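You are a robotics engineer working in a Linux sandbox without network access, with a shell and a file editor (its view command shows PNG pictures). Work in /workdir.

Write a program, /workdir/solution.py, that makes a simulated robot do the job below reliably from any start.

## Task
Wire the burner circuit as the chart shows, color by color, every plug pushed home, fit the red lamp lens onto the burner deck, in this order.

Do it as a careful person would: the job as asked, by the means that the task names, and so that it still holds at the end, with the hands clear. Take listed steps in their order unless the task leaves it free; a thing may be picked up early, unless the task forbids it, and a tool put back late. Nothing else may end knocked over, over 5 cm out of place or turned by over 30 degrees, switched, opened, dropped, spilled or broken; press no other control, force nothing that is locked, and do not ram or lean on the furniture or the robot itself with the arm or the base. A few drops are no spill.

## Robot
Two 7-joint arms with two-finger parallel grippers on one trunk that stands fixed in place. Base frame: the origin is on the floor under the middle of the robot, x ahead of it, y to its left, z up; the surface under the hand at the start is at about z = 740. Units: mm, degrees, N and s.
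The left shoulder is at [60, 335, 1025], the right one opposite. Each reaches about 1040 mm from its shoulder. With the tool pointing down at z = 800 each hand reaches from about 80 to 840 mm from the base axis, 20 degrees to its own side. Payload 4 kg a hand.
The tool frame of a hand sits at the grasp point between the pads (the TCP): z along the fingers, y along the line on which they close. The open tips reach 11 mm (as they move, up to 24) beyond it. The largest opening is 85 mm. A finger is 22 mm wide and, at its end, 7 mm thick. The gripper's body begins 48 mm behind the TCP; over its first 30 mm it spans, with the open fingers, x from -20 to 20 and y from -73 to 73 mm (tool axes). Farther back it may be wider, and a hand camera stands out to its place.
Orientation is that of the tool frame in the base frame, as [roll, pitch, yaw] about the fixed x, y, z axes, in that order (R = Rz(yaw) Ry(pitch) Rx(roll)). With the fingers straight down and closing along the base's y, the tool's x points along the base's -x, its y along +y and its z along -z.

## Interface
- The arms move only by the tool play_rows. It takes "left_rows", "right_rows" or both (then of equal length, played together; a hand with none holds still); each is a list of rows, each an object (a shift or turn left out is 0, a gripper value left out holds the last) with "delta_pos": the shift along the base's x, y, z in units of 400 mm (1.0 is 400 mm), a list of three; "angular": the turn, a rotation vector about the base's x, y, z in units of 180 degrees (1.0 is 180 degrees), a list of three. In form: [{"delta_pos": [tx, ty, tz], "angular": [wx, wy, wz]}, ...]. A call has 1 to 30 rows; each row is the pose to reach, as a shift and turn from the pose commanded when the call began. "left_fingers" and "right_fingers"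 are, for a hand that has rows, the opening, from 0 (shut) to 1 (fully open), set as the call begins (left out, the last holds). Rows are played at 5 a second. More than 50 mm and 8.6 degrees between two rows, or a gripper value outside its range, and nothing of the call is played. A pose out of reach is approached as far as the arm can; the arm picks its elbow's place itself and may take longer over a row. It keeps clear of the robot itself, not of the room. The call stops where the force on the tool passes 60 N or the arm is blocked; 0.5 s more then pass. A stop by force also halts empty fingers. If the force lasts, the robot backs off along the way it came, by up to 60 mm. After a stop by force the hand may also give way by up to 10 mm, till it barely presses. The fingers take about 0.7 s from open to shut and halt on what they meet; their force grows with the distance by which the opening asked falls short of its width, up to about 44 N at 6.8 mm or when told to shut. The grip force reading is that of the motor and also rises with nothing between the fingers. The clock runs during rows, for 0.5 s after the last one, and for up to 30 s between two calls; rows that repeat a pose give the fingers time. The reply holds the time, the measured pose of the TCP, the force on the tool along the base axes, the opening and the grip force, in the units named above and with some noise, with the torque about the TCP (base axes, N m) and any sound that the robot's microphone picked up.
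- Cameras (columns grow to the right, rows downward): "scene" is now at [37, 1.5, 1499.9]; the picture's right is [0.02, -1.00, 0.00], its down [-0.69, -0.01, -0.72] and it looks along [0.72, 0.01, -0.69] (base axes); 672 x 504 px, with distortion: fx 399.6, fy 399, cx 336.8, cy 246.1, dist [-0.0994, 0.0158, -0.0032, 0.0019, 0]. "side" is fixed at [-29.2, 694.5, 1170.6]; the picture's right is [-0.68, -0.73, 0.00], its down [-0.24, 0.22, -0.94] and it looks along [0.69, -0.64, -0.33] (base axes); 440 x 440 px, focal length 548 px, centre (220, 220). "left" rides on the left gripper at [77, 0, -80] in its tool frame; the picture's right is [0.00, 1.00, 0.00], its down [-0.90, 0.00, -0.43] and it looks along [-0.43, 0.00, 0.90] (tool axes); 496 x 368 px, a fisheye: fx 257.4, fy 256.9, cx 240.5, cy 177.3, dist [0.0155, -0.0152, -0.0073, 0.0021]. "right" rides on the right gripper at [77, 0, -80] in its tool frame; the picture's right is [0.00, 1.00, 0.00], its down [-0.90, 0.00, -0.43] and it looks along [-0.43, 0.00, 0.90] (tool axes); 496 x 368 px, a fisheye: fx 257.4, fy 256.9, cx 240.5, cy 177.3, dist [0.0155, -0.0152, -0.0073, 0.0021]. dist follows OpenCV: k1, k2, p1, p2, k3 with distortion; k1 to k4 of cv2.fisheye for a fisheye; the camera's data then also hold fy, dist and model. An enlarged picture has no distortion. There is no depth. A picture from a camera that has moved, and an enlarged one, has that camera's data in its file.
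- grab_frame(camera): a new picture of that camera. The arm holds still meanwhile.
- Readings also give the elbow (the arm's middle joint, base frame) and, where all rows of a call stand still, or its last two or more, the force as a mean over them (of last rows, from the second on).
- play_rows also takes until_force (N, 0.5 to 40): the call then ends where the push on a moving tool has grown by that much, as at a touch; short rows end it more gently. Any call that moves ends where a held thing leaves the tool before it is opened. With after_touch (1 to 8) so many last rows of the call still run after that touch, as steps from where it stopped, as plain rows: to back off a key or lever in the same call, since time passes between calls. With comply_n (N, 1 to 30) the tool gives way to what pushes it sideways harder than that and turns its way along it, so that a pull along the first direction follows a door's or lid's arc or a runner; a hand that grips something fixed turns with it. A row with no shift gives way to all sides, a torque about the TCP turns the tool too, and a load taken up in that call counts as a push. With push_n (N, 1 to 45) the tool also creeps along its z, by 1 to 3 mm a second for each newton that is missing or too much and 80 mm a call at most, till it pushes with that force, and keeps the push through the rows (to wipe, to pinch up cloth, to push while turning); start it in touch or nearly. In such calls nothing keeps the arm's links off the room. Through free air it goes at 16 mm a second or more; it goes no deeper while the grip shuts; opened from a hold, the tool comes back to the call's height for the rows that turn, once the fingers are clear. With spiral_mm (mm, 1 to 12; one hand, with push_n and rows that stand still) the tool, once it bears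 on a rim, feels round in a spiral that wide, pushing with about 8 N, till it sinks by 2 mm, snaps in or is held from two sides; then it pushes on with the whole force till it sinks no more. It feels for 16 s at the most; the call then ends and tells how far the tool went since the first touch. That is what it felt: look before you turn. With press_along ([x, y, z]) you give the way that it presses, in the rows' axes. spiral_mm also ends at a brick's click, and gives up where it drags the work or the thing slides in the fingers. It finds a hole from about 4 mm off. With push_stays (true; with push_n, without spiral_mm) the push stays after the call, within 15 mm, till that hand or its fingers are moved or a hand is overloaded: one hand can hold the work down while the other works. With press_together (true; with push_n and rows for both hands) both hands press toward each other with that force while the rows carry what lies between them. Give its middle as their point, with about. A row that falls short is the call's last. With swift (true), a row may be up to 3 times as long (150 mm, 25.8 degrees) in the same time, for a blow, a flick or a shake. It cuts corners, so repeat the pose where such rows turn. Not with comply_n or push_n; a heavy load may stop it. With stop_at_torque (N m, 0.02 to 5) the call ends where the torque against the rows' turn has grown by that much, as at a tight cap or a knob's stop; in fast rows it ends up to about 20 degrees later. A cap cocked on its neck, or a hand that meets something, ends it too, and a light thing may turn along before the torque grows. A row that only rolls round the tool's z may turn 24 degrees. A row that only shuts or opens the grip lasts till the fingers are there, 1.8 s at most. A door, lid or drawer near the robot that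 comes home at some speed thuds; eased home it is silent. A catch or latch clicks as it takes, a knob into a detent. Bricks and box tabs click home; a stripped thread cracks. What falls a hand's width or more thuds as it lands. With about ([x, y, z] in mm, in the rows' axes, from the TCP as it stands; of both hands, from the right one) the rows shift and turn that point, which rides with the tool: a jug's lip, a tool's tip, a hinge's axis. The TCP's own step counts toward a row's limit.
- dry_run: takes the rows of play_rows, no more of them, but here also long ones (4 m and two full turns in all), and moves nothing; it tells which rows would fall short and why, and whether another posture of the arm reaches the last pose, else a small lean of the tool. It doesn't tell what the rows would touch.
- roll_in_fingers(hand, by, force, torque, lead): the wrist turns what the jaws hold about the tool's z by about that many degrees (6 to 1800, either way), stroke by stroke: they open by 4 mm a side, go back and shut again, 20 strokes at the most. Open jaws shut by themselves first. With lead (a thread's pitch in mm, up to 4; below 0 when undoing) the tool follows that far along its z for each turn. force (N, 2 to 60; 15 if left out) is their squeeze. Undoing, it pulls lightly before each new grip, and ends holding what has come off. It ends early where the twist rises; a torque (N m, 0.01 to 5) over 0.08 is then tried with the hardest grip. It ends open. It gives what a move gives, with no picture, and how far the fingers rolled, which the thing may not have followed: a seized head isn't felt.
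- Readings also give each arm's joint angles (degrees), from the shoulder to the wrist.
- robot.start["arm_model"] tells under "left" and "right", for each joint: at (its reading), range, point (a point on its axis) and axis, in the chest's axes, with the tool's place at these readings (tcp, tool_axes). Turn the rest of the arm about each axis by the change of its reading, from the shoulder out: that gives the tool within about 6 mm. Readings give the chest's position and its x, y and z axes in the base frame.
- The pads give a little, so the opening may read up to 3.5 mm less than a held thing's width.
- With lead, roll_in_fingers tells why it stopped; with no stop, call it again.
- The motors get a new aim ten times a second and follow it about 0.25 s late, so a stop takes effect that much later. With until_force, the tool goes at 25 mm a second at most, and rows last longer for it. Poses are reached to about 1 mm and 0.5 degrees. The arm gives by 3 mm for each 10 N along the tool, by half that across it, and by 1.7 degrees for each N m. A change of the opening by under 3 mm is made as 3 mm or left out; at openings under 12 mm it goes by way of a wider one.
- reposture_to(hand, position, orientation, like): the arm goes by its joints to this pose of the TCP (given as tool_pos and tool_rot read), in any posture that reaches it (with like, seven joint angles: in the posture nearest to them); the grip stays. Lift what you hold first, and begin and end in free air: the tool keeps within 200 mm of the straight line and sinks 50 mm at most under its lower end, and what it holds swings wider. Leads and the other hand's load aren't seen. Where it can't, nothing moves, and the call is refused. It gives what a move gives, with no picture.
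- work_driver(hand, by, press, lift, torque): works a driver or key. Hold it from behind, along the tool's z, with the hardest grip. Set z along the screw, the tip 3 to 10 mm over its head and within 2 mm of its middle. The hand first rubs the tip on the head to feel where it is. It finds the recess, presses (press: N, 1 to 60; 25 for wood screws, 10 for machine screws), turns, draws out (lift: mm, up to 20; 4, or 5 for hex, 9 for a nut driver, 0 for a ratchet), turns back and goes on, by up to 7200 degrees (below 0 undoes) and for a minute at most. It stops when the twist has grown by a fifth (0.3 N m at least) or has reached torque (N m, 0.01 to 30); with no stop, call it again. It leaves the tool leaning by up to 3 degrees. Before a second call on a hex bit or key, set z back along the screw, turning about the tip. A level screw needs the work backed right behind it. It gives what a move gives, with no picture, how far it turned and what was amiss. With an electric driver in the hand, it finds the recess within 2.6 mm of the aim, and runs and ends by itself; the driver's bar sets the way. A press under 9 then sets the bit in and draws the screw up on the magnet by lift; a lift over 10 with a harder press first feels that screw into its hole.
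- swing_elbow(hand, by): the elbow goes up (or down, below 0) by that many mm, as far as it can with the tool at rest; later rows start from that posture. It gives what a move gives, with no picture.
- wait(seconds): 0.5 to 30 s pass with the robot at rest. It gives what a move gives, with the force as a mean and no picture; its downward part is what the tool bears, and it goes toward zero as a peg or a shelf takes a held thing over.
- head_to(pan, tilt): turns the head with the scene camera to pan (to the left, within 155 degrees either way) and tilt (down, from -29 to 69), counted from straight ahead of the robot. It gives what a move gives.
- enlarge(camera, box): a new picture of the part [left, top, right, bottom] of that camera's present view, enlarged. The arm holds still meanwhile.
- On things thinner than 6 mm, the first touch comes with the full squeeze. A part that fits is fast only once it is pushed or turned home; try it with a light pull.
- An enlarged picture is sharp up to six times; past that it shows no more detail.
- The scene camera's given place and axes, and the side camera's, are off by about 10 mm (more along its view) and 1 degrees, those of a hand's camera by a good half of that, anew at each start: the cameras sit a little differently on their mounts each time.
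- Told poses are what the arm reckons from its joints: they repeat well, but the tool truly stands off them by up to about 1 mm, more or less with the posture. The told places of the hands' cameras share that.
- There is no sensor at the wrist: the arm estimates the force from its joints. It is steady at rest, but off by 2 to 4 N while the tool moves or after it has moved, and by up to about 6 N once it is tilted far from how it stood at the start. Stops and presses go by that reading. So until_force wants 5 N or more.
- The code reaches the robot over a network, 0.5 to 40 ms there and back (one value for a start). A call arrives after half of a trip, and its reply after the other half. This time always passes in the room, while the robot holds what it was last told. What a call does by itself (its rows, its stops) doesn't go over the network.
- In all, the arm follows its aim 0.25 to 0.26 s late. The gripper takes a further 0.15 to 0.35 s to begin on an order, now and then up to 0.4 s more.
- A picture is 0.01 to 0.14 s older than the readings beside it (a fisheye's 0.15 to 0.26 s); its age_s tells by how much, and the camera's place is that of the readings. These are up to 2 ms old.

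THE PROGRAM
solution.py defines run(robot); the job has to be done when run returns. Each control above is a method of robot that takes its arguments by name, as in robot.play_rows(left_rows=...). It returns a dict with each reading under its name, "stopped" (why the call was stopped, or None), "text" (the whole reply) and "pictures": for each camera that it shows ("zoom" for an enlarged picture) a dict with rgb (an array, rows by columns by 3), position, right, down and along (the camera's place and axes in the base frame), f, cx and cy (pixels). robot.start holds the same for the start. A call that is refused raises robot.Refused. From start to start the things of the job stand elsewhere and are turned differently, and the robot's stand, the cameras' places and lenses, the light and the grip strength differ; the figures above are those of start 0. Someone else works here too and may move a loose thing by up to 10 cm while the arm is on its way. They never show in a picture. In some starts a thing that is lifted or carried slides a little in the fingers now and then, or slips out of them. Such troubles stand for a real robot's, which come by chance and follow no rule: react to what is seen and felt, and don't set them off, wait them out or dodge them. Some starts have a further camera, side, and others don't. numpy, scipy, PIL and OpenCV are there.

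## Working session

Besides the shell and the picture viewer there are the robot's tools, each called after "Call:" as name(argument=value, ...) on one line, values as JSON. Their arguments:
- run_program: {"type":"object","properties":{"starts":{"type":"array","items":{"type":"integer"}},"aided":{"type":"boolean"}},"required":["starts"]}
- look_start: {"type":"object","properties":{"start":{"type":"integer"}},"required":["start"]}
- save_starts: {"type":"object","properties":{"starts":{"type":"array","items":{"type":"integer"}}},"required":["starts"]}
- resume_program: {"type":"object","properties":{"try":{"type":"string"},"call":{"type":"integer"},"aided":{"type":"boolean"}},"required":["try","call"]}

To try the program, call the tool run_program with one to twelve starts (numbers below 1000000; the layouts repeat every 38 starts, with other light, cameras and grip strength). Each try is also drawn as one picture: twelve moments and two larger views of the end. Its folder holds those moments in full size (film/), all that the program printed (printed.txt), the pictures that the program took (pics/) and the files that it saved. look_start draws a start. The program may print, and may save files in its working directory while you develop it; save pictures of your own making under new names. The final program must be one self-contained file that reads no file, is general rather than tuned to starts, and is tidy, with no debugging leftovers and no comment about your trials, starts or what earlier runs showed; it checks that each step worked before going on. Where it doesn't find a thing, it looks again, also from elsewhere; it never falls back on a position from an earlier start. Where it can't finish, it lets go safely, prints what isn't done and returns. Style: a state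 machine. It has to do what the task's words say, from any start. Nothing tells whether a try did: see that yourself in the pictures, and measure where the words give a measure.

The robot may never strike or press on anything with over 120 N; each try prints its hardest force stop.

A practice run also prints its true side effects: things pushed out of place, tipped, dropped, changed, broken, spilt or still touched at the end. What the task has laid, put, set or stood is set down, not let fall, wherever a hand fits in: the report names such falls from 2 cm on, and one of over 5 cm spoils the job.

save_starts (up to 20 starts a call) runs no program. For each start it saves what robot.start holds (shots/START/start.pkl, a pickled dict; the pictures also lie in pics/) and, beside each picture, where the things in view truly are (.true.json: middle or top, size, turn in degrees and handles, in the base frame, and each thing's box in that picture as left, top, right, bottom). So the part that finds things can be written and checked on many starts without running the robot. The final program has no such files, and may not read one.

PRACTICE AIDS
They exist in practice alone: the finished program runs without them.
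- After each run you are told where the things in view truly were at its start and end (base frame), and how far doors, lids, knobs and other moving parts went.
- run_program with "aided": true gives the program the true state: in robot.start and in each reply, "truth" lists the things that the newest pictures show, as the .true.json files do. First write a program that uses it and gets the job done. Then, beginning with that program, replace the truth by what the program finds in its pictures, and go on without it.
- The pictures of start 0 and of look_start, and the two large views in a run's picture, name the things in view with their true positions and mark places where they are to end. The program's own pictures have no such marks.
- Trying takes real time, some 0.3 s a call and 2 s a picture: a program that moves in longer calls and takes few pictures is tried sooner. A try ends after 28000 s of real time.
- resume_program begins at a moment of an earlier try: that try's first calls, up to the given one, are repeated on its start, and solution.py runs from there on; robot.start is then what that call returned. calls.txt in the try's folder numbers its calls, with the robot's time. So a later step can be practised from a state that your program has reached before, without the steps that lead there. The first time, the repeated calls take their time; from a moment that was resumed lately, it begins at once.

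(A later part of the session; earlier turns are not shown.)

```bash
cd /workdir && sed -n 335,592p src/f_job.py
```

```text
        self.chart = find_chart(self.body.look("scene", middle, 420), self.deck)
        if self.chart is None:
            raise Trouble("the chart is not to be seen")
        return self.find_wire

    # -- a wire from the table into the hands

    def loose_plugs(self, view, near, reach):
        return lying_plugs(view, self.colour, near, reach,
                           lambda places: self.on_table(view, places) & (self.room(places) > 0))

    def find_wire(self):
        """Looks the table over for the plugs of the next wire."""
        self.leads = self.scan(self.loose_plugs, BODY_RADIUS)
        return self.inspect_wire

    def inspect_wire(self):
        """Takes a near look at the most promising place and picks the plug that is best to take."""
        body = self.body
        place, arm = self.next_lead()
        body.travel(arm, self.overlooking(arm, place, attitude(180 + 90 * arm.side), 250))
        body.grip(arm, 22)
        view = body.look(arm.name, place, 130)
        plugs = self.loose_plugs(view, place, 150)[:4]
        for plug in plugs:
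            plug.score = fit_lying(view, self.colour, plug).score
        least = max([0.6] + [plug.score - 0.2 for plug in plugs])
        plugs = [plug for plug in plugs if plug.score > least and self.promise(plug) > 0.2]
        if not plugs:
            return self.inspect_wire

        def cost(plug):
            across = np.cross(UP, plug.axis)
            prints = grid(np.arange(-24, 1, 2), (-19, -16, -13, -10, 10, 13, 16, 19))
            points = plug.face + prints[:, :1] * plug.axis + prints[:, 1:] * across - UP * 3
            stretch = arm.stretch(Frame(plug.at(-12) + UP * 20, attitude(0)))
            return (4 * clutter(view, points) + self.cramped(picking(arm, plug), 24) / 12
                    + max(stretch - 690, 0) / 120 + stretch / 2000 - 2 * self.promise(plug))

        self.holder, self.target = arm, min(plugs, key=cost)
        return self.grasp_wire

    def grasp_wire(self):
        """Shuts the fingers on the lying plug, after a last look from just above it."""
        body, arm, plug = self.body, self.holder, self.target
        self.tried.append(plug.face)
        pose = picking(arm, plug)
        self.hover(arm, Frame(pose.origin - pose.axes[:, 2] * 30, pose.axes), 22)
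        view = body.look(arm.name, plug.at(-10), 45)
        plugs = [other for other in self.loose_plugs(view, plug.at(-12), 12) if other.score > 0.6]
        if not plugs:
            raise Trouble(f"the {self.thing} is not where it was seen")
        plug = fit_lying(view, self.colour, plugs[0])
        self.straddle(arm, picking(arm, plug), plug.axis * [1, 1, 0])
        body.grip(arm, 0)
        if not 9 < arm.opening < 11.8:
            body.grip(arm, 22)
            raise Trouble(f"the {self.thing} was missed")
        arm.held, arm.upright = plug.into(arm.tool), False
        return self.lift_wire

    def straddle(self, arm, pose, ahead):
        """Brings the open fingers down to a pose round a lying plug.

        If they land on something, they come down ahead of the plug instead and shove their way back along it.
        """
        body = self.body
        for distance in (0, 20, 38):
            landing = pose.origin + ahead * distance
            if distance and self.room(fingertips(Frame(landing, pose.axes), 18)).min() < 0:
                break
            body.move({arm: Frame(landing + UP * 13, pose.axes)}, step=10)
            body.play({arm: Frame(landing, pose.axes)}, step=3, until_force=8)
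            short = arm.tool.origin[2] - landing[2]
            if short < 3.5:
                if distance:
                    body.play({arm: Frame(pose.origin + UP * (short + 0.7), pose.axes)}, step=3, until_force=10)
                return
            body.play({arm: Frame(landing + UP * 13, pose.axes)}, step=5)
        raise Trouble(f"there is no room for the fingers round the {self.thing}")

    def lift_wire(self):
        """Lifts the wire till it is off the table and brings it over the bench."""
        body, arm = self.body, self.holder
        start = arm.aim.origin
        body.play({arm: arm.eased(arm.shifted(UP * 50), start + UP * 50, 715)}, step=15)
        high = vec(min(start[0], 720), start[1], HANG_HEIGHT)
        unwinding = turn("z", arm.side * (np.clip(arm.joints[6], -110, 110) - arm.joints[6]))
        body.play({arm: arm.eased(Frame(high, arm.tool.axes @ unwinding), high, 700)}, step=18)
        self.check_holds()
        front = vec(self.bench(arm, 0)[0], high[1], HANG_HEIGHT + 20)
        body.play({arm: Frame(front, arm.tool.axes)}, step=30)
        self.check_holds()
        body.travel(arm, self.hanging_pose(arm))
        return self.catch_plug

    def sight_hanging(self, arm, near, reach):
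        """The plug that hangs from the holder, seen by both hands at once, or None."""
        views = [self.body.look(hand.name, near, reach + 25) for hand in (arm, self.holder)]
        guess = hanging_plug(views, self.colour, near, reach)
        if guess is None or guess.score < 0.55:
            return None

        def fit_from(along):
            start = Part(guess.at(along), guess.axis)
            return fit_part(views, self.colour, plug_outline, start, lambda fit: (fit.face - start.face) / 4,
                            (2.0, 1.4, 0.9, 0.5, 0.3))

        plug = fit_from(0)
        if plug.score < 0.6:
            plug = max([plug, *map(fit_from, (-9, -5, 5))], key=lambda fit: fit.score)
        return plug if plug.score > 0.3 and angle_between(plug.axis, -UP) < 58 else None

    def await_hanging(self, arm, near, reach):
        """The hanging plug, once two looks in a row show it at the same place."""
        last = None
        for attempt in range(10):
            self.check_holds()
            plug = self.sight_hanging(arm, near, reach) if last is None else self.sight_hanging(arm, last.at(-12), 30)
            if plug is not None and last is not None and length(plug.at(-12) - last.at(-12)) < 1.5 + 0.2 * attempt:
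                return plug
            if plug is None and last is None and attempt >= 2:
                break
            last = plug
            self.body.wait(0.5 + 0.25 * (attempt % 3))
        raise Trouble(f"the hanging {self.thing} is not to be seen at rest")

    def catch_plug(self):
        """The free hand takes the plug that hangs from the holder."""
        body = self.body
        arm = body.other(self.holder)
        near = self.bench(self.holder, HANG_HEIGHT - HANG_DROP)
        self.check_holds()
        axes = attitude(catching_azimuth(arm, Part(near, -UP)), LEAN)
        body.move({arm: body.aiming(arm, near, axes, 240)}, rest=3, opening=FULL_OPENING)
        plug = self.await_hanging(arm, near, 95)
        azimuth = catching_azimuth(arm, plug)
        back = unit(heading(azimuth) + 0.4 * UP)
        for _ in range(3):
            pose, last = holding(plug, azimuth), plug
            body.move({arm: Frame(pose.origin + back * 24, pose.axes)}, step=25, rest=2, opening=45)
            plug = self.await_hanging(arm, plug.at(-12), 30)
            if length(plug.at(-12) - last.at(-12)) < 5:
                break
        body.move({arm: holding(plug, azimuth)}, step=10, rest=1, opening=32)
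        self.close_on(arm, plug)
        return self.measure_plugs if self.holder.upright else self.change_over

    def close_on(self, arm, plug):
        """Shuts the fingers on a plug that points down."""
        self.body.grip(arm, 0)
        if not 8.5 < arm.opening < 12.5:
            self.let_go(arm, 28)
            raise Trouble(f"the {self.thing} was missed")
        held = plug.into(arm.tool)
        arm.held, arm.upright = Part(held.face * [1, 0, 1], unit(held.axis * [1, 0, 1])), True

    def level_hands(self, middle):
        """Brings both hands, with the wire slack between them, to either side of a place."""
        body = self.body
        high, low = sorted(body.arms, key=lambda arm: -arm.tool.origin[2])
        if high.tool.origin[2] > low.tool.origin[2] + 120:
            aside = vec(0, high.side, 0)
            body.move({high: high.shifted(aside * 40 - UP * 100), low: low.shifted(UP * 90 - aside * 60)}, step=25)
        body.move({arm: Frame(middle + vec(0, 70 * arm.side, 0), attitude(arm.azimuth, 30)) for arm in body.arms},
                  step=25)

    def change_over(self):
        """The hand that has its plug well rises; the other, the holder so far, sinks and lets its plug hang."""
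        body, old = self.body, self.holder
        new = body.other(old)
        self.level_hands(self.bench(new, HANG_HEIGHT - 80))
        self.check_holds()
        body.move({old: Frame(self.bench(new, HANG_HEIGHT - 160) + vec(0, 60 * old.side, 0), old.aim.axes),
                   new: self.hanging_pose(new)}, step=25, rest=1)
        self.check_holds()
        self.let_go(old, 45)
        self.holder = new
        return self.catch_plug

    def hang_wire(self):
        """Brings a wire that one hand holds back to where it hangs free."""
        body, arm = self.body, self.holder
        free = body.other(arm)
        body.play({free: free.shifted(heading(free.azimuth) * 70 + UP * 40)}, step=25)
        self.park(free)
        self.rise(arm, self.hanging_pose(arm).origin[2])
        self.check_holds()
        body.travel(arm, self.hanging_pose(arm))
        return self.lay_wire if self.failures["catch_plug"] >= len(HANG_WAYS) else self.catch_plug

    def lay_wire(self):
        """Lays the wire down, to take it anew."""
        self.set_down(self.holder, self.clear_place(), trail=130 * self.holder.side)
        self.failures["catch_plug"] = 0
        return self.find_wire

    # -- parts between the fingers

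    def fit_held(self, arm, views, known, doubt):
        """Fits the part between an arm's fingers, within about doubt mm of a known pose."""
        tool = arm.tool

        def constraints(fit):
            local = fit.into(tool)
            return np.concatenate([(local.face - known.face) / vec(doubt, 0.6, doubt),
                                   (local.axis - known.axis) / vec(doubt / 30, 0.02, doubt / 30)])

        reaches = np.geomspace(max(0.6 * doubt, 0.6), 0.3, 5)
        part = fit_part(views, self.colour, self.outline, known.out_of(tool), constraints, reaches, (0.1, 0.8))
        return part.into(tool)

    def measure_held(self, arm):
        """Finds how a part lies between the fingers, with the cameras of both hands."""
        body = self.body
        part = arm.held.out_of(arm.tool)
        views = [body.look(arm.name, part.at(-9), 38), body.look(body.other(arm).name, part.face, 34)]
        arm.held = self.fit_held(arm, views, search_held(views, self.colour, self.outline, arm.held, arm.tool), 2.0)

    def check_unmoved(self, arm, view, marks):
        """Raises Trouble if the hand's own view shows these points of its part off their places."""
        same = self.fit_held(arm, [view], arm.held, 0.2)
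        if same.score < 0.65:
            now = search_held([view], self.colour, self.outline, arm.held, arm.tool)
            before, after = (arm.tool.outer([part.at(along) for along in marks]) for part in (arm.held, now))
            moved = abs(view.project(after) - view.project(before)).max() > 1.3 * view.scale(before[0])
            if moved and (same.score < 0.2 or self.fit_held(arm, [view], now, 0.2).score > same.score):
                raise Trouble(f"the {self.thing} has moved in the fingers")
        arm.held = same

    def measure_plugs(self):
        """Brings the hands side by side, so that each plug is seen by both hands' cameras."""
        body, busy = self.body, self.busy
        middle = self.bench(body.right, 900)
        middle[0] = max(middle[0], 415)
        if len(busy) == 1:
            middle = (self.socket(body.left) + self.socket(body.right)) / 2 + vec(-45, -30, 120)
        elif abs(body.left.tool.origin[2] - body.right.tool.origin[2]) > 120:
            self.level_hands(middle + UP * 80)
        middle = middle + UP * 10 * (self.failures["insert_plug"] % 3)
        goals = {arm: presenting(arm.held if arm in busy and well_held(arm.held) else USUAL_HOLD,
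                                 middle + vec(0, 48 * arm.side, 0), attitude(arm.azimuth, LEAN)) for arm in body.arms}
        body.move({arm: Frame(vec(*arm.aim.origin[:2], goals[arm].origin[2]), arm.aim.axes) for arm in body.arms},
                  step=25)
        body.move(goals, step=25, rest=3)
        self.check_holds()
        for arm in busy:
            self.measure_held(arm)
        for arm in busy:
            if not well_held(arm.held):
                arm.upright = False
                raise Trouble(f"the {self.thing} lies badly in the fingers")
        return self.insert_plug

    # -- into the sockets

    def come_over(self, arm, pose):
        """Brings a hand down to a pose at its socket, while the other waits beside it or stands aside."""
```

```bash
cd /workdir && cat src/b_vision.py
```

```text
# ---------------------------------------------------------------- pictures

class View:
    """An enlarged picture with its camera; mount is the camera's offset from its told pose."""

    def __init__(self, name, picture, mount, hands=()):
        self.name = name
        self.rgb = cv2.GaussianBlur(picture["rgb"].astype(np.float32), (0, 0), 0.8)
        self.told = Frame(vec(*picture["position"]),
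                          np.array([picture["right"], picture["down"], picture["along"]], float).T)
        self.focal = picture["f"]
        self.centre = vec(picture["cx"], picture["cy"])
        self.mount = mount
        self.hands = hands
        self.maps = {}

    def camera(self, mount=None):
        mount = self.mount if mount is None else mount
        return Frame(self.told.outer(mount[:3]), self.told.axes @ spin(mount[3:]))

    def project(self, points, mount=None):
        local = self.camera(mount).inner(points)
        return local[..., :2] / np.maximum(local[..., 2:], 1.0) * self.focal + self.centre

    def rays(self, pixels):
        flat = (pixels - self.centre) / self.focal
        return unit(np.concatenate([flat, np.ones_like(flat[..., :1])], -1)) @ self.camera().axes.T

    def on_level(self, pixels, height):
        origin, rays = self.camera().origin, self.rays(pixels)
        return origin + rays * (height - origin[2]) / np.minimum(rays[..., 2:], -1e-3)

    def scale(self, point):
        """Pixels for each mm at that place."""
        return self.focal / max(self.camera().inner(point)[2], 1.0)

    def shows(self, points, margin=3):
        pixels = self.project(points)
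        return np.all((pixels > margin) & (pixels < vec(*self.rgb.shape[1::-1]) - margin), -1)

    @cached_property
    def fingers(self):
        """A mask of the pixels that the fingers cover."""
        mask = np.zeros(self.rgb.shape[:2], np.float32)
        for tool, opening in self.hands:
            for half, thick, end in ((FINGER_HALF + 0.7, 8, FINGER_TIP + 0.7), (8, 14, 19), (16, 26, -22)):
                for side in (-1, 1):
                    faces = side * (opening / 2 + vec(-0.7, thick))
                    corners = tool.outer(grid((-half, half), faces, (end - 45, end)))
                    if self.camera().inner(corners)[:, 2].min() > 10:
                        cv2.fillConvexPoly(mask, cv2.convexHull(self.project(corners).round().astype(np.int32)), 1)
        return mask

    def hidden(self, points):
        """Which points lie behind a finger or outside the picture."""
        return self.sample(self.fingers, points, outside=1.0) > 0.5

    @staticmethod
    def read(image, pixels, outside=0.0):
        return map_coordinates(image, [pixels[..., 1], pixels[..., 0]], order=1, cval=outside)

    def sample(self, image, points, outside=0.0):
        return self.read(image, self.project(points), outside)

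    def paint(self, colour):
        """How much each pixel has the colour, from 0 to 1."""
        if colour not in self.maps:
            hue, saturation, value = cv2.split(cv2.cvtColor(self.rgb, cv2.COLOR_RGB2HSV))
            if colour == "black":
                usual = np.percentile(value, 70)
                share = ramp(value / usual, 0.62, 0.36) * ramp(saturation * value, 34, 18)
            else:
                lit, shaded, width = HUES[colour]
                middle = lit + (shaded - lit) * ramp(saturation, 0.62, 0.78) * ramp(value, 185, 125)
                off = (hue - middle + 180) % 360 - 180
                share = np.exp(-0.5 * (off / width) ** 4) * ramp(saturation, 0.22, 0.45) * ramp(value, 15, 35)
            self.maps[colour] = share.astype(np.float32)
        return self.maps[colour]

    def slopes(self, blur):
        """The products xx, xy and yy of the colours' slopes, scaled so that a clear edge gives about 1."""
        smooth = cv2.GaussianBlur(self.rgb, (0, 0), blur)
        dy, dx = (slope * blur for slope in np.gradient(smooth, axis=(0, 1)))
        xx, xy, yy = ((a * b).sum(2) for a, b in ((dx, dx), (dx, dy), (dy, dy)))
        return [part / (xx + yy + 40) for part in (xx, xy, yy)]


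# ---------------------------------------------------------------- plugs in pictures

# Groups of (along, across) probes round a plug, each with the weight of its colour.
PLUG_PROBES = (
    (0.55, grid((-2, -7, -12, -17, -22), (-3.6, 0, 3.6))),
    (0.15, grid((-26, -29), (-1.5, 1.5))),
    (0.30, grid((-35, -38, -41), (0,))),
    (-0.25, grid((-3, -9, -15, -21), (8.5,))),
    (-0.25, grid((-3, -9, -15, -21), (-8.5,))),
    (-0.30, grid((-33, -38), (-5.5, 5.5))),
    (-0.45, grid((3, 8), (-3.6, 0, 3.6))),
)
PROBE_PLACES = np.concatenate([places for _, places in PLUG_PROBES])
PROBE_WEIGHTS = np.concatenate([np.full(len(places), weight / len(places)) for weight, places in PLUG_PROBES])


def plug_scores(view, colour, shoulders, axes):
    """How well plugs in these poses explain the picture; 1 is a perfect match."""
    scores = np.empty(len(shoulders))
    for first in range(0, len(shoulders), 20000):
        part = slice(first, first + 20000)
        shoulder, axis = shoulders[part, None], axes[part, None]
        across = np.cross(axis, unit(shoulder - view.camera().origin))
        sine = np.linalg.norm(across, axis=-1, keepdims=True).clip(0.3, 1)
        past_rim = (PROBE_PLACES[:, :1] > 0) * BODY_RADIUS * np.sqrt(1 - sine ** 2) / sine
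        points = shoulder + axis * (PROBE_PLACES[:, :1] + past_rim) + unit(across) * PROBE_PLACES[:, 1:]
        scores[part] = view.sample(view.paint(colour), points) @ PROBE_WEIGHTS
    return scores


def coloured_pixels(view, colour, scale, spacing):
    """Pixels, about spacing mm apart, that could be in the middle of a plug."""
    smooth = cv2.GaussianBlur(view.paint(colour), (0, 0), 2.0 * scale)
    surround = cv2.GaussianBlur(view.paint(colour), (0, 0), 10.0 * scale)
    free = cv2.GaussianBlur(view.fingers, (0, 0), 2.0 * scale) < 0.1
    step = max(1, int(spacing * scale))
    rows, columns = np.nonzero((free & (smooth > 0.5) & (smooth > surround + 0.1))[::step, ::step])
    return np.stack([columns, rows], 1) * float(step)


def best_plugs(views, colour, middles, directions, level=False, count=6):
    """The best distinct plugs with the middle of the body at one of middles."""
    def rate(middle, axis):
        return np.mean([plug_scores(view, colour, middle + 12 * axis, axis) for view in views], 0)

    middle, axis = np.repeat(middles, len(directions), 0), np.tile(directions, (len(middles), 1))
    scores = rate(middle, axis)
    free = vec(1, 1, 0 if level else 1)
    noise = np.random.default_rng(0)
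    found = []
    while len(found) < count and len(scores) and scores.max() > 0.25:
        best = scores.argmax()
        place, way = middle[best], axis[best]
        for spread in (2.0, 1.2, 0.7):
            places = place + noise.normal(0, spread, (400, 3)) * free
            ways = unit(way + noise.normal(0, spread / 18, (400, 3)) * free)
            top = np.argsort(rate(places, ways))[-20:]
            place, way = places[top].mean(0), unit(ways[top].mean(0))
        scores[np.linalg.norm(middle - middle[best], axis=1) < 10] = 0
        if all(length(other.at(-12) - place) > 9 for other in found):
            found.append(Part(place + 12 * way, way, float(rate(place[None], way[None])[0])))
    return sorted(found, key=lambda plug: -plug.score)


def lying_plugs(view, colour, near, reach, admits):
    """Plugs that lie level at the height of near, within reach of it and at places that admits lets through."""
    middles = view.on_level(coloured_pixels(view, colour, view.scale(near), 2.5), near[2])
    middles = middles[np.all(abs(middles - near) < reach, 1) & admits(middles)]
    return best_plugs([view], colour, middles, heading(np.arange(0.0, 360, 12)), level=True)


def fit_lying(view, colour, plug):
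    """A lying plug fitted to its outline; the score is the mean of its own and that of the fit."""
    fitted = fit_part([view], colour, plug_outline, plug,
                      lambda fit: vec((fit.face[2] - plug.face[2]) / 0.5, fit.axis[2] / 0.02))
    return Part(fitted.face, fitted.axis, (plug.score + fitted.score) / 2)


def hanging_plug(views, colour, near, reach):
    """The plug that hangs within reach of a place, from two or more views, or None."""
    first = views[0]
    eye = first.camera().origin
    rays = first.rays(coloured_pixels(first, colour, first.scale(near), 2.5))
    depths = length(near - eye) + np.arange(-reach, reach, 2.5)
    middles = (eye + rays[:, None] * depths[:, None]).reshape(-1, 3)
    middles = middles[np.linalg.norm(middles - near, axis=1) < reach]
    for view in views[1:]:
        middles = middles[view.sample(view.paint(colour), middles) > 0.4]
    middles = middles[::1 + len(middles) // 8000]
    slopes = np.tan(np.radians(np.arange(-45, 46, 15)))
    found = best_plugs(views, colour, middles, unit(grid(slopes, slopes, (-1,))), count=3)
    return found[0] if found else None


def plug_outline(plug, eye):
    """Points on a plug's outline as seen from eye, their outward directions, and which are of the pin."""
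    across = unit(np.cross(plug.axis, plug.face - eye))
    toward = unit(np.cross(plug.axis, across))
    sight = unit(plug.face - eye)
    ahead = toward if (toward @ sight) * (plug.axis @ sight) < 0 else -toward
    points, outward, pin = [], [], []

    def add(point, direction, of_pin=False):
        points.append(point)
        outward.append(direction)
        pin.append(of_pin)

    for side in (across, -across):
        for along in np.arange(-1.0, -BODY_LENGTH, -2):
            add(plug.at(along) + side * BODY_RADIUS, side)
        slope = (BODY_RADIUS - TAIL_RADIUS) / TAPER_LENGTH
        for back in (2.5, 4, 5.5, 7):
            add(plug.at(-BODY_LENGTH - back) + side * (BODY_RADIUS - slope * back), side - slope * plug.axis)
        for share in (0.42, 0.55, 0.68, 0.8):
            rim = side * share + ahead * np.sqrt(1 - share ** 2)
            add(plug.face + rim * BODY_RADIUS, plug.axis + 0.3 * share * side)
        for share in (0.72, 0.8):
            rim = side * share - ahead * np.sqrt(1 - share ** 2)
            add(plug.at(-BODY_LENGTH - TAPER_LENGTH) + rim * TAIL_RADIUS, -plug.axis + 0.3 * share * side)
        for along in (4.5, 5.8, 7.1, 8.4, 9.7):
            add(plug.at(along) + side * PIN_RADIUS, side, True)
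        for share in (0.1, 0.3):
            rim = side * share + ahead * np.sqrt(1 - share ** 2)
            add(plug.at(PIN_LENGTH) + rim * TIP_RADIUS, plug.axis, True)
    return np.array(points), np.array(outward), np.array(pin)


# ---------------------------------------------------------------- the lens in pictures

def lens_spots(view, near, reach):
    """Places at the height of near and within reach of it that show a red patch as large and round as the lens."""
    def closed(image, radius):
        disc = cv2.getStructuringElement(cv2.MORPH_ELLIPSE, (1 + 2 * int(radius * view.scale(near)),) * 2)
        return cv2.morphologyEx(image, cv2.MORPH_CLOSE, disc)

    glare = closed(view.paint("red"), 9) * ramp(view.rgb[..., 0], 190, 225)
    red = closed(np.maximum(view.paint("red"), glare), 2.5)
    depth = cv2.distanceTransform((red > 0.5).astype(np.uint8), cv2.DIST_L2, 5)
    circle = heading(np.arange(0.0, 360, 15))[:, :2]
    spots = []
    while depth.max() > 4 * view.scale(near):
        pixel = vec(*np.unravel_index(depth.argmax(), depth.shape)[::-1])
        radius = depth.max()
        place = view.on_level(pixel, near[2])
        scale = view.scale(place)
        cv2.circle(depth, pixel.astype(int).tolist(), int(2.5 * radius), 0, -1)
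        inside, outside = (view.read(red, pixel + circle * size * scale).mean() for size in (6.5, 13))
        score = inside - outside - abs(radius / scale - 8) / 4
        if score > 0.3 and np.all(abs(place - near) < reach):
            spots.append(Part(place + UP * LENS_MIDDLE, -UP, float(score)))
    return sorted(spots, key=lambda spot: -spot.score)


def lens_outline(lens, eye):
    """Points on the lens's outline as seen from eye, their outward directions, and that all border on its colour."""
    middle = lens.at(LENS_MIDDLE)
    sight = middle - eye
    plane = crosswise(unit(sight))
    circle = heading(np.arange(0.0, 360, 7.5))[:, :2]
    ring = circle @ crosswise(lens.axis)
    rays = np.concatenate([lens.at(-back) + radius * ring for back, radius in LENS_RINGS]) - eye
    sides = ConvexHull(rays * (sight @ sight / (rays @ sight))[:, None] @ plane.T).equations
    reaches = -sides[:, 2] / np.maximum(circle @ sides[:, :2].T, 1e-9)
    points = middle + circle * reaches.min(1)[:, None] @ plane
    return points, sides[reaches.argmin(1), :2] @ plane, np.zeros(len(points), bool)


def resting_lens(views, spots, table):
    """The lens, standing or fallen over, from its spot in each of two views; or None."""
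    eyes = [view.camera().origin for view in views]
    planes = [crosswise(unit(spot - eye)) for spot, eye in zip(spots, eyes)]
    middle = np.linalg.lstsq(np.concatenate(planes), np.concatenate([plane @ eye for plane, eye in zip(planes, eyes)]),
                             rcond=None)[0]

    def fit(axis):
        doubt = vec(0.01, 0.01, 1) if axis[2] else vec(1, 1, 0.02)
        return fit_part(views, "red", lens_outline, Part(middle - LENS_MIDDLE * axis, axis),
                        lambda lens: (lens.axis - axis) / doubt, (2.0, 1.2, 0.6, 0.3))

    lens = fit(-UP)
    if lens.score < 0.9:
        lens = max([lens, *map(fit, heading(np.arange(0.0, 360, 45)))], key=lambda lens: lens.score)
    if lens.axis[2] < -0.9 and 2.2 < lens.face[2] - table < 5:
        lens = Part(lens.at(-LENS_RINGS[1][0]), UP, lens.score)
    return lens if lens.score > 0.6 else None


# ---------------------------------------------------------------- fitting outlines

def find_edges(view, colour, points, outward, plain, reach):
    """The edges next to these outline points: their pixels, their normals and how clear each is.

    Unless a point is plain, the colour is expected on its inner side.
    """
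    pixels = view.project(points)
    normals = unit(view.project(points + outward * 0.2) - pixels)
    scale = view.scale(points.mean(0))
    spread = max(reach * scale, 1.2)
    offsets = np.arange(-np.ceil(2.5 * spread) - 2, np.ceil(2.5 * spread) + 2.1, 0.5)
    line = pixels[:, None] + normals[:, None] * offsets[:, None]
    beside = normals[:, None, ::-1] * [-1, 1] * 0.35 * scale
    band = np.stack([line - beside, line, line + beside])
    profile = np.stack([view.read(view.rgb[..., channel], band).mean(0) for channel in range(3)], -1)
    strength = np.linalg.norm(profile[:, 3:] - profile[:, :-3], axis=-1)
    offsets = offsets[3:] - 0.75
    line = pixels[:, None] + normals[:, None] * offsets[:, None]
    gap = normals[:, None] * max(0.6 * scale, 2.0)
    drop = view.read(view.paint(colour), line - gap) - view.read(view.paint(colour), line + gap)
    liking = np.where(plain[:, None], 0.6, 0.1 + 0.9 * np.clip(drop, 0, 1))
    peaks = (strength >= np.roll(strength, 1, 1)) & (strength >= np.roll(strength, -1, 1))
    merit = peaks * np.sqrt(strength) * liking * np.exp(-0.5 * (offsets / spread) ** 2)
    rows, best = np.arange(len(points)), merit[:, 1:-1].argmax(1) + 1
    before, top, after = (strength[rows, best + step] for step in (-1, 0, 1))
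    offset = offsets[best] + 0.25 * np.clip((after - before) / (2 * top - before - after + 1e-6), -2, 2)
    clear = ramp(top, 3, 14) * np.sqrt(liking[rows, best]) * ~view.hidden(points)
    return pixels + normals * offset[:, None], normals, clear


def fit_part(views, colour, outline, guess, constraints, reaches=(1.4, 0.9, 0.5, 0.3, 0.3), slack=(0.3, 0.3)):
    """Fits a part's outline to the edges in the views, each of which may be off by its slack.

    constraints(part) gives further residuals, in standard deviations. The score of the result is
    the share of the visible outline that lies on an edge, in the view where that is least.
    """
    sideways = crosswise(guess.axis)

    def posed(x):
        return Part(guess.face + x[:3], unit(guess.axis + x[3:5] @ sideways / 20))

    def drawn(x, index):
        camera = views[index].camera()
        points, outward, plain = outline(posed(x), camera.origin)
        return points + camera.axes[:, :2] @ x[5 + 3 * index:7 + 3 * index] * slack[index], outward, plain

    def misses(x, index):
        pixels, normals, _ = edges[index]
        return np.sum((views[index].project(drawn(x, index)[0]) - pixels) * normals, 1) + x[7 + 3 * index] / 2

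    def residuals(x):
        parts = [constraints(posed(x)), x[5:]]
        for index, view in enumerate(views):
            miss, soft = misses(x, index), max(0.5 * reach * view.scale(guess.face), 0.8)
            parts.append(edges[index][2] * miss / np.sqrt(1 + (miss / soft) ** 2) / 1.2)
        return np.concatenate(parts)

    x = np.zeros(5 + 3 * len(views))
    for reach in reaches:
        edges = [find_edges(view, colour, *drawn(x, index), reach) for index, view in enumerate(views)]
        x = least_squares(residuals, x, max_nfev=8).x
    shares = []
    for index, view in enumerate(views):
        close = abs(misses(x, index)) < max(0.3 * view.scale(guess.face), 1.2)
        shares.append(np.sum(close & (edges[index][2] > 0.3)) / max(np.sum(~view.hidden(drawn(x, index)[0])), 8))
    part = posed(x)
    part.score = float(min(shares))
    return part


def search_held(views, colour, outline, held, tool):
    """The pose near held, flat between the pads, that fits the edges best; both in the tool's frame."""
    part = held.out_of(tool)
    outlines = []
    for view in views:
        points, outward, plain = outline(part, view.camera().origin)
        normals = unit(view.project(points + outward * 0.2) - view.project(points))
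        blur = 0.4 * view.scale(part.face)
        outlines.append((view, tool.inner(points) - held.face, normals, plain, view.slopes(blur), 2.5 * blur))

    def rate(changes):
        swings = turn("y", changes[:, 2:])
        faces = held.face + np.insert(changes[:, :2], 1, 0, axis=1)
        total = 0
        for view, local, normals, plain, slopes, gap in outlines:
            pixels = view.project(tool.outer(local @ swings.transpose(0, 2, 1) + faces[:, None]))
            xx, xy, yy = (view.read(part, pixels) for part in slopes)
            edge = xx * normals[:, 0] ** 2 + 2 * xy * normals[:, 0] * normals[:, 1] + yy * normals[:, 1] ** 2
            inside, outside = (view.read(view.paint(colour), pixels + way * gap * normals) for way in (-1, 1))
            merit = np.where(plain, edge * (1 - 0.5 * inside), edge * (0.4 + 0.6 * np.clip(inside - outside, 0, 1)))
            total = total + ((merit - 0.3) * (view.read(view.fingers, pixels, 1.0) < 0.5)).sum(1)
        return total - np.linalg.norm(changes / vec(6, 6, 10), axis=1)

    coarse = grid(np.arange(-12, 12.1, 1), np.arange(-12, 12.1, 1), np.arange(-24, 24.1, 3))
    steps = vec(-0.7, -0.35, 0, 0.35, 0.7)
    fine = (coarse[np.argsort(rate(coarse))[-20:], None] + grid(steps, steps, steps * 3)).reshape(-1, 3)
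    dx, dz, swing = fine[rate(fine).argmax()]
    return Part(held.face + vec(dx, 0, dz), turn("y", swing) @ held.axis)
```

```bash
cd /workdir && cat src/a_head.py src/e_robot.py
```

```text
"""Wires the burner circuit colour by colour and presses the red lens onto the lamp.

Each wire is lifted by one plug so that the other hangs pin down. The free hand takes that one,
then the hands change parts, so that both plugs end up held the right way for their sockets.
Plugs, sockets, lens and lamp are located by fitting their shapes to enlarged pictures.

The states, all methods of Job, as they follow each other when all goes well:

    survey, calibrate, locate_chart
    for each wire: find_wire, inspect_wire, grasp_wire, lift_wire, catch_plug, change_over, catch_plug,
                   measure_plugs, insert_plug, insert_plug, check_work
    find_lens, inspect_lens, lift_lens, fit_lens, check_work
    finish

A state whose check fails leads to recover, and from there by hang_wire, lay_wire or unplug, if need be,
back into the work. A fallen lens is stood up in turn_lens. Too many setbacks in a row end in give_up.

Units: mm, degrees, N. Places are in the base frame unless a name says otherwise.
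"""
from collections import Counter, namedtuple
from dataclasses import dataclass
from functools import cached_property

import cv2
import numpy as np
from scipy.ndimage import map_coordinates
from scipy.optimize import least_squares
from scipy.spatial import ConvexHull
from scipy.spatial.transform import Rotation

# The chart: colour, socket for the left hand, socket for the right hand.
CHART = (
    ("black", "supply L1", "switch L1"),
    ("red", "supply L2", "switch L2"),
    ("orange", "switch P", "lamp P"),
    ("yellow", "switch H1", "element H1"),
    ("blue", "switch H2", "element H2"),
)
# For each colour its hue in the light, its hue in the shade and how far a pixel may be off.
HUES = {"red": (3, 3, 11), "orange": (27, 25, 9), "yellow": (52, 43, 10), "blue": (220, 220, 18), "wood": (38, 38, 12)}

# The deck, from the middle of its foot: x toward its back, y toward the supply, z up.
SOCKETS = {
    "supply L1": (26, 150, 38.5), "supply L2": (-20, 150, 38.5),
    "switch L1": (0, 86, 42.5), "switch L2": (-34, 86, 42.5), "switch P": (0, 58, 42.5),
    "switch H1": (0, 30, 42.5), "switch H2": (-34, 30, 42.5), "lamp P": (59, 32, 38.5),
    "element H1": (21, -28, 38.5), "element H2": (-13, -28, 38.5),
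}
LAMP = (54.5, 70.1, 38.0)
LAMP_HEIGHT = 11.0
DECK_HALF = (95, 195)
TABLE_Z = 740.0
# The corners of the free table round the deck, in the deck's frame.
WORK_AREA = ((-255, -485), (300, 440))
# The board with the chart, which stands behind the deck and leans back.
CHART_HALF_WIDTH, CHART_LEAN = 210, 29

# A plug, along its axis from the shoulder toward the pin.
PIN_LENGTH, PIN_RADIUS, TIP_RADIUS = 13.7, 1.72, 0.9
BODY_LENGTH, BODY_RADIUS = 24.2, 5.4
TAPER_LENGTH, TAIL_RADIUS = 8.0, 3.2

# The lens: distance from its rim and radius there.
LENS_RINGS = ((0.0, 8.0), (14.0, 8.0), (17.0, 5.0))
LENS_MIDDLE = -8.0

FINGER_TIP = 24.2
FINGER_HALF = 11.0
FULL_OPENING = 85.0


# ---------------------------------------------------------------- geometry

def vec(*values):
    return np.array(values, float)


UP = vec(0, 0, 1)


def unit(v):
    return v / np.linalg.norm(v, axis=-1, keepdims=True)


def length(v):
    return float(np.linalg.norm(v))


def turn(axes, degrees):
    return Rotation.from_euler(axes, degrees, degrees=True).as_matrix()


def spin(rotation_vector):
    return Rotation.from_rotvec(rotation_vector, degrees=True).as_matrix()


def heading(azimuth):
    angle = np.radians(azimuth)
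    return np.stack([np.cos(angle), np.sin(angle), np.zeros_like(angle)], -1)


def azimuth_of(v):
    return float(np.degrees(np.arctan2(v[1], v[0])) % 360)


def angle_between(a, b):
    return float(np.degrees(np.arccos(np.clip(unit(a) @ unit(b), -1, 1))))


def align(a, b):
    """The smallest rotation that takes direction a to direction b."""
    axis = np.cross(a, b)
    return np.eye(3) if length(axis) < 1e-9 else spin(unit(axis) * angle_between(a, b))


def crosswise(direction):
    """Two unit vectors at right angles to a direction and to each other."""
    return np.linalg.svd(direction[None])[2][1:]


def attitude(azimuth, lean=0.0):
    """Tool axes with the fingers down, the camera toward azimuth and the wrist leaning that way."""
    return turn("z", azimuth - 180) @ turn("y", -lean) @ np.diag([-1.0, 1.0, -1.0])


def grid(*axes):
    return np.stack(np.meshgrid(*axes, indexing="ij"), -1).reshape(-1, len(axes)).astype(float)


def ramp(value, low, high):
    return np.clip((value - low) / (high - low), 0, 1)


@dataclass
class Frame:
    """A place and three axes (columns)."""
    origin: np.ndarray
    axes: np.ndarray

    def outer(self, local):
        return np.asarray(local, float) @ self.axes.T + self.origin

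    def inner(self, point):
        return (np.asarray(point, float) - self.origin) @ self.axes


@dataclass
class Part:
    """A plug or the lens: the middle of its shoulder or rim, the way it is pushed home, how well it was seen."""
    face: np.ndarray
    axis: np.ndarray
    score: float = 0.0

    def at(self, along):
        return self.face + self.axis * along

    def into(self, frame):
        return Part(frame.inner(self.face), self.axis @ frame.axes, self.score)

    def out_of(self, frame):
        return Part(frame.outer(self.face), frame.axes @ self.axis, self.score)


# ---------------------------------------------------------------- the robot

class Trouble(Exception):
    """A step did not come out as it should."""


class Arm:
    """One arm: its readings, its geometry and what it holds."""

    def __init__(self, body, name):
        start = body.reply
        model = start["arm_model"][name]
        self.body, self.name = body, name
        self.side = 1 if name == "left" else -1
        self.azimuth = 180 - 40 * self.side
        shoulder, elbow, wrist = np.array(model["point"], float)[1::2]
        self.shoulder = shoulder + start["chest position"]
        self.upper, self.lower = length(elbow - shoulder), length(wrist - elbow)
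        self.wrist = Frame(vec(*model["tcp"]), np.array(model["tool_axes"], float).T).inner(wrist)
        self.limits = np.array(model["range"], float).T
        self.aim = self.tool
        self.held = None
        self.upright = False

    @property
    def tool(self):
        reply = self.body.reply
        return Frame(vec(*reply[self.name + "_tool_pos"]), turn("xyz", reply[self.name + "_tool_rot"]))

    @property
    def opening(self):
        return self.body.reply[self.name + "_grip_width"]

    @property
    def force(self):
        return vec(*self.body.reply[self.name + "_ft_force"])

    @property
    def joints(self):
        return vec(*self.body.reply[self.name + "_joint angles"])

    @property
    def swivel(self):
        """By how many degrees the elbow stands outward from its highest place."""
        middle, up, out = self.elbow_circle(self.tool)
        elbow = self.body.reply[self.name + "_elbow"] - middle
        return float(np.degrees(np.arctan2(elbow @ out, elbow @ up)))

    def has_way(self, pose):
        """Whether a straight move to a pose leaves the joints clear of their ends."""
        quarter_turn = angle_between(self.aim.axes[:, 0], pose.axes[:, 0]) < 100
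        return quarter_turn and self.best_swivel((self.aim, pose), self.joints)[1] > 8

    def near(self, pose):
        return length(self.tool.origin - pose.origin) < 12 and abs(self.tool.axes - pose.axes).max() < 0.15

    def shifted(self, shift):
        return Frame(self.aim.origin + shift, self.aim.axes)

    def stretch(self, pose):
        """The distance from shoulder to wrist in a pose."""
        return length(pose.outer(self.wrist) - self.shoulder)

    def eased(self, pose, about, limit=700):
        """The pose, leaned toward the shoulder round a point till the arm's stretch is within limit."""
        hinge = unit(np.cross(UP, self.shoulder - about))
        for lean in range(46):
            axes = spin(hinge * lean)
            leaned = Frame(about + axes @ (pose.origin - about), axes @ pose.axes)
            if self.stretch(leaned) <= limit:
                break
        return leaned

    def elbow_circle(self, pose):
        """The middle of the circle on which the elbow may be in a pose, and its radii upward and outward."""
        line, stretch = unit(pose.outer(self.wrist) - self.shoulder), self.stretch(pose)
        along = min((self.upper ** 2 - self.lower ** 2 + stretch ** 2) / (2 * stretch), self.upper - 1)
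        leftward = unit(np.cross(UP, line)) * np.sqrt(self.upper ** 2 - along ** 2)
        return self.shoulder + line * along, np.cross(line, leftward), leftward * self.side

    def elbow(self, pose, swivel):
        middle, up, out = self.elbow_circle(pose)
        return middle + heading(swivel)[..., :2] @ np.array([up, out])

    def posture(self, pose, swivel):
        """The joint angles for a pose, roughly; for many swivels, a row for each."""
        elbow = self.elbow(pose, swivel)
        links = np.array(np.broadcast_arrays(UP, unit(elbow - self.shoulder), unit(pose.outer(self.wrist) - elbow),
                                             pose.axes[:, 2]))
        hinges = np.array(np.broadcast_arrays(vec(0, 1, 0), *unit(np.cross(links[:-1], links[1:])), -pose.axes[:, 1]))
        joints = np.empty((7, *np.shape(swivel)))
        joints[::2] = self.side * np.arctan2((np.cross(hinges[:-1], hinges[1:]) * links).sum(-1),
                                             (hinges[:-1] * hinges[1:]).sum(-1))
        joints[1::2] = np.arccos((links[:-1] * links[1:]).sum(-1))
        joints[0] *= -1
        return np.degrees(joints.T)

    def best_swivel(self, poses, like):
        """The swivel that keeps the joints clear of their ends and of straight joints in all the poses.

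        The joints are taken to turn the short way from the angles in like.
        """
        swivels = np.arange(15.0, 121, 5)
        slack = np.full(len(swivels), 30.0)
        for pose in poses:
            like = like + (self.posture(pose, swivels) - like + 180) % 360 - 180
            margins = np.minimum(like - self.limits[0], self.limits[1] - like)
            slack = np.min([slack, *np.delete(margins, 3, 1).T, like[:, 1], like[:, 5]], 0)
        best = np.argmax(slack - abs(swivels - 80) / 8)
        return swivels[best], slack[best]


# By how many mm a hand goes sideways for each newton that it pushes down, and for each that it pushes sideways.
CREEP, GIVE = 0.2, 0.3


class Body:
    """The robot's controls, in terms of poses and views."""

    def __init__(self, robot):
        self.robot, self.reply = robot, robot.start
        self.left, self.right = self.arms = Arm(self, "left"), Arm(self, "right")
        self.mounts = {name: np.zeros(6) for name in ("scene", "left", "right")}
        self.pictures = dict(robot.start["pictures"])
        self.snapped = False
        self.eyes = {}
        for arm in self.arms:
            told = View(arm.name, self.pictures[arm.name], None).told
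            self.eyes[arm.name] = Frame(arm.tool.inner(told.origin), arm.tool.axes.T @ told.axes)

    def other(self, arm):
        return self.right if arm is self.left else self.left

    def call(self, control, **arguments):
        try:
            reply = getattr(self.robot, control)(**arguments)
        except self.robot.Refused as refusal:
            raise Trouble(f"{control} was refused: {refusal}") from refusal
        if "left_tool_pos" in reply:
            self.reply = reply
        self.snapped |= any(sound in str(reply.get("heard")) for sound in ("snap", "click"))
        return reply

    def wait(self, seconds):
        self.call("wait", seconds=seconds)

    def play(self, goals, step=40.0, rest=0, opening=None, **options):
        """Moves the arms straight toward their goals, step mm a row, in one call."""
        for arm, goal in goals.items():
            if length(goal.outer(arm.wrist) - arm.aim.outer(arm.wrist)) > 100 and arm.aim.origin[2] > TABLE_Z + 55:
                self.place_elbow(arm, goal, 20)
        ways = {arm: (goal.origin - arm.aim.origin,
                      Rotation.from_matrix(goal.axes @ arm.aim.axes.T).as_rotvec(degrees=True))
                for arm, goal in goals.items()}
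        count = int(np.ceil(max(max(length(shift) / step, length(swing) / 8, 1) for shift, swing in ways.values())))
        count = min(count, 30 - rest)
        shares = np.minimum(np.arange(1, count + rest + 1) / count, 1)
        for arm, (shift, swing) in ways.items():
            options[arm.name + "_rows"] = [{"delta_pos": (shift * share / 400).tolist(),
                                            "angular": (swing * share / 180).tolist()} for share in shares]
            if opening is not None:
                options[arm.name + "_fingers"] = opening / FULL_OPENING
        reply = self.call("play_rows", **options)
        cut = reply["stopped"] or "push_n" in options or any("out of reach" in key for key in reply)
        for arm, goal in goals.items():
            astray = length(goal.origin - arm.tool.origin) > 2.5 + 0.35 * length(arm.force)
            arm.aim = arm.tool if cut or astray else goal
        return reply

    def move(self, goals, **options):
        """Like play, but the goals have to be reached."""
        for _ in range(2):
            reply = self.play(goals, **options)
            short = [arm for arm, goal in goals.items() if not arm.near(goal)]
            if not short:
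                return
            if reply["stopped"]:
                break
            for arm in short:
                self.place_elbow(arm, goals[arm], 4)
        raise Trouble(f"the {short[0].name} arm fell short of its goal")

    def place_elbow(self, arm, goal, tolerance):
        """Swings the elbow, which drifts as the arm moves, to where it leaves the joints most room on the way."""
        swivel, _ = arm.best_swivel((arm.aim, goal), arm.joints)
        if arm.swivel > 0 and abs(swivel - arm.swivel) > tolerance:
            by = (arm.elbow(arm.tool, swivel) - arm.elbow(arm.tool, arm.swivel))[2]
            if abs(by) > 15:
                self.call("swing_elbow", hand=arm.name, by=float(np.clip(by, -300, 300)))

    def settle(self, arm, goal):
        """Takes up what little is left between the tool and its goal."""
        for _ in range(2):
            if length(arm.tool.origin - goal.origin) > 0.9:
                arm.aim = arm.tool
                self.move({arm: goal}, step=6, rest=1)

    def press(self, arm, force, shift=0.0, **options):
        self.play({arm: arm.shifted(shift)}, rest=8, push_n=force, press_along=[0, 0, -1], **options)

    def push(self, arm, forces):
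        """Pushes down with one force after the other till the part snaps, then on till it sinks no more; eases off.

        Under a push the hand creeps away from the shoulder, which jams the part. Each stage makes up for that.
        """
        inward = unit((arm.shoulder - arm.aim.origin) * [1, 1, 0])
        shifts = []

        def sinks(force):
            height = arm.tool.origin[2]
            shifts.append(inward * CREEP * (force - arm.force[2]) + arm.force * [GIVE, GIVE, 0])
            self.press(arm, force, shifts[-1])
            return arm.tool.origin[2] < height - 0.5

        for force in forces:
            sinks(force)
            if self.snapped:
                for _ in range(3):
                    if not sinks(force):
                        break
                break
        self.press(arm, 2, -sum(shifts))

    def grip(self, arm, opening):
        self.play({arm: arm.aim}, rest=3, opening=opening)

    def travel(self, arm, goal, *ahead):
        """Takes an arm through free air to a pose, in a posture that also suits the poses ahead."""
        swivel, slack = arm.best_swivel((goal, *ahead), vec(0, 50, -90, 90, 60, 60, 70))
        unwound, unwound_slack = arm.best_swivel((goal, *ahead), vec(0, 50, -90, 90, 60, 60, -70))
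        if slack < min(12, unwound_slack):
            swivel = unwound
        try:
            self.call("reposture_to", hand=arm.name, position=goal.origin.tolist(),
                      orientation=Rotation.from_matrix(goal.axes).as_euler("xyz", degrees=True).tolist(),
                      like=arm.posture(goal, swivel).tolist())
        except Trouble:
            self.play({arm: goal}, step=25)
        arm.aim = goal if length(goal.origin - arm.tool.origin) < 2.5 else arm.tool

    def turn_head(self, point):
        sight = point - self.pictures["scene"]["position"]
        self.call("head_to", pan=float(np.degrees(np.arctan2(sight[1], sight[0]))),
                  tilt=float(min(np.degrees(np.arctan2(-sight[2], length(sight[:2]))), 68)))
        self.pictures["scene"] = self.call("grab_frame", camera="scene")["pictures"]["scene"]

    def look(self, name, point, radius):
        """An enlarged view of what lies within radius of a point."""
        first = self.pictures[name]
        if name == "scene":
            local = View(name, first, self.mounts[name]).camera().inner(point)
            off = length(local[:2]) / local[2]
            off *= 1 + first["dist"][0] * off ** 2
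        else:
            local = self.eyes[name].inner(getattr(self, name).tool.inner(point))
            off = np.arctan2(length(local[:2]), local[2])
        size = vec(*first["rgb"].shape[1::-1])
        half = np.clip(first["f"] * radius / length(local), size[0] / 13, size[1] / 2)
        middle = vec(first["cx"], first["cy"]) + first["f"] * off * unit(local[:2] + 1e-9)
        middle = np.clip(middle, half, size - half)
        box = np.concatenate([middle - half, middle + half]).round().astype(int).tolist()
        picture = self.call("enlarge", camera=name, box=box)["pictures"]["zoom"]
        return View(name, picture, self.mounts[name], [(arm.tool, arm.opening) for arm in self.arms])

    def aiming(self, arm, point, axes, distance):
        """The pose with these axes from which the hand's camera sees a point clear of the fingers."""
        return Frame(point - axes @ (self.eyes[arm.name].origin + unit(vec(-0.3, 0, 1)) * distance), axes)
```

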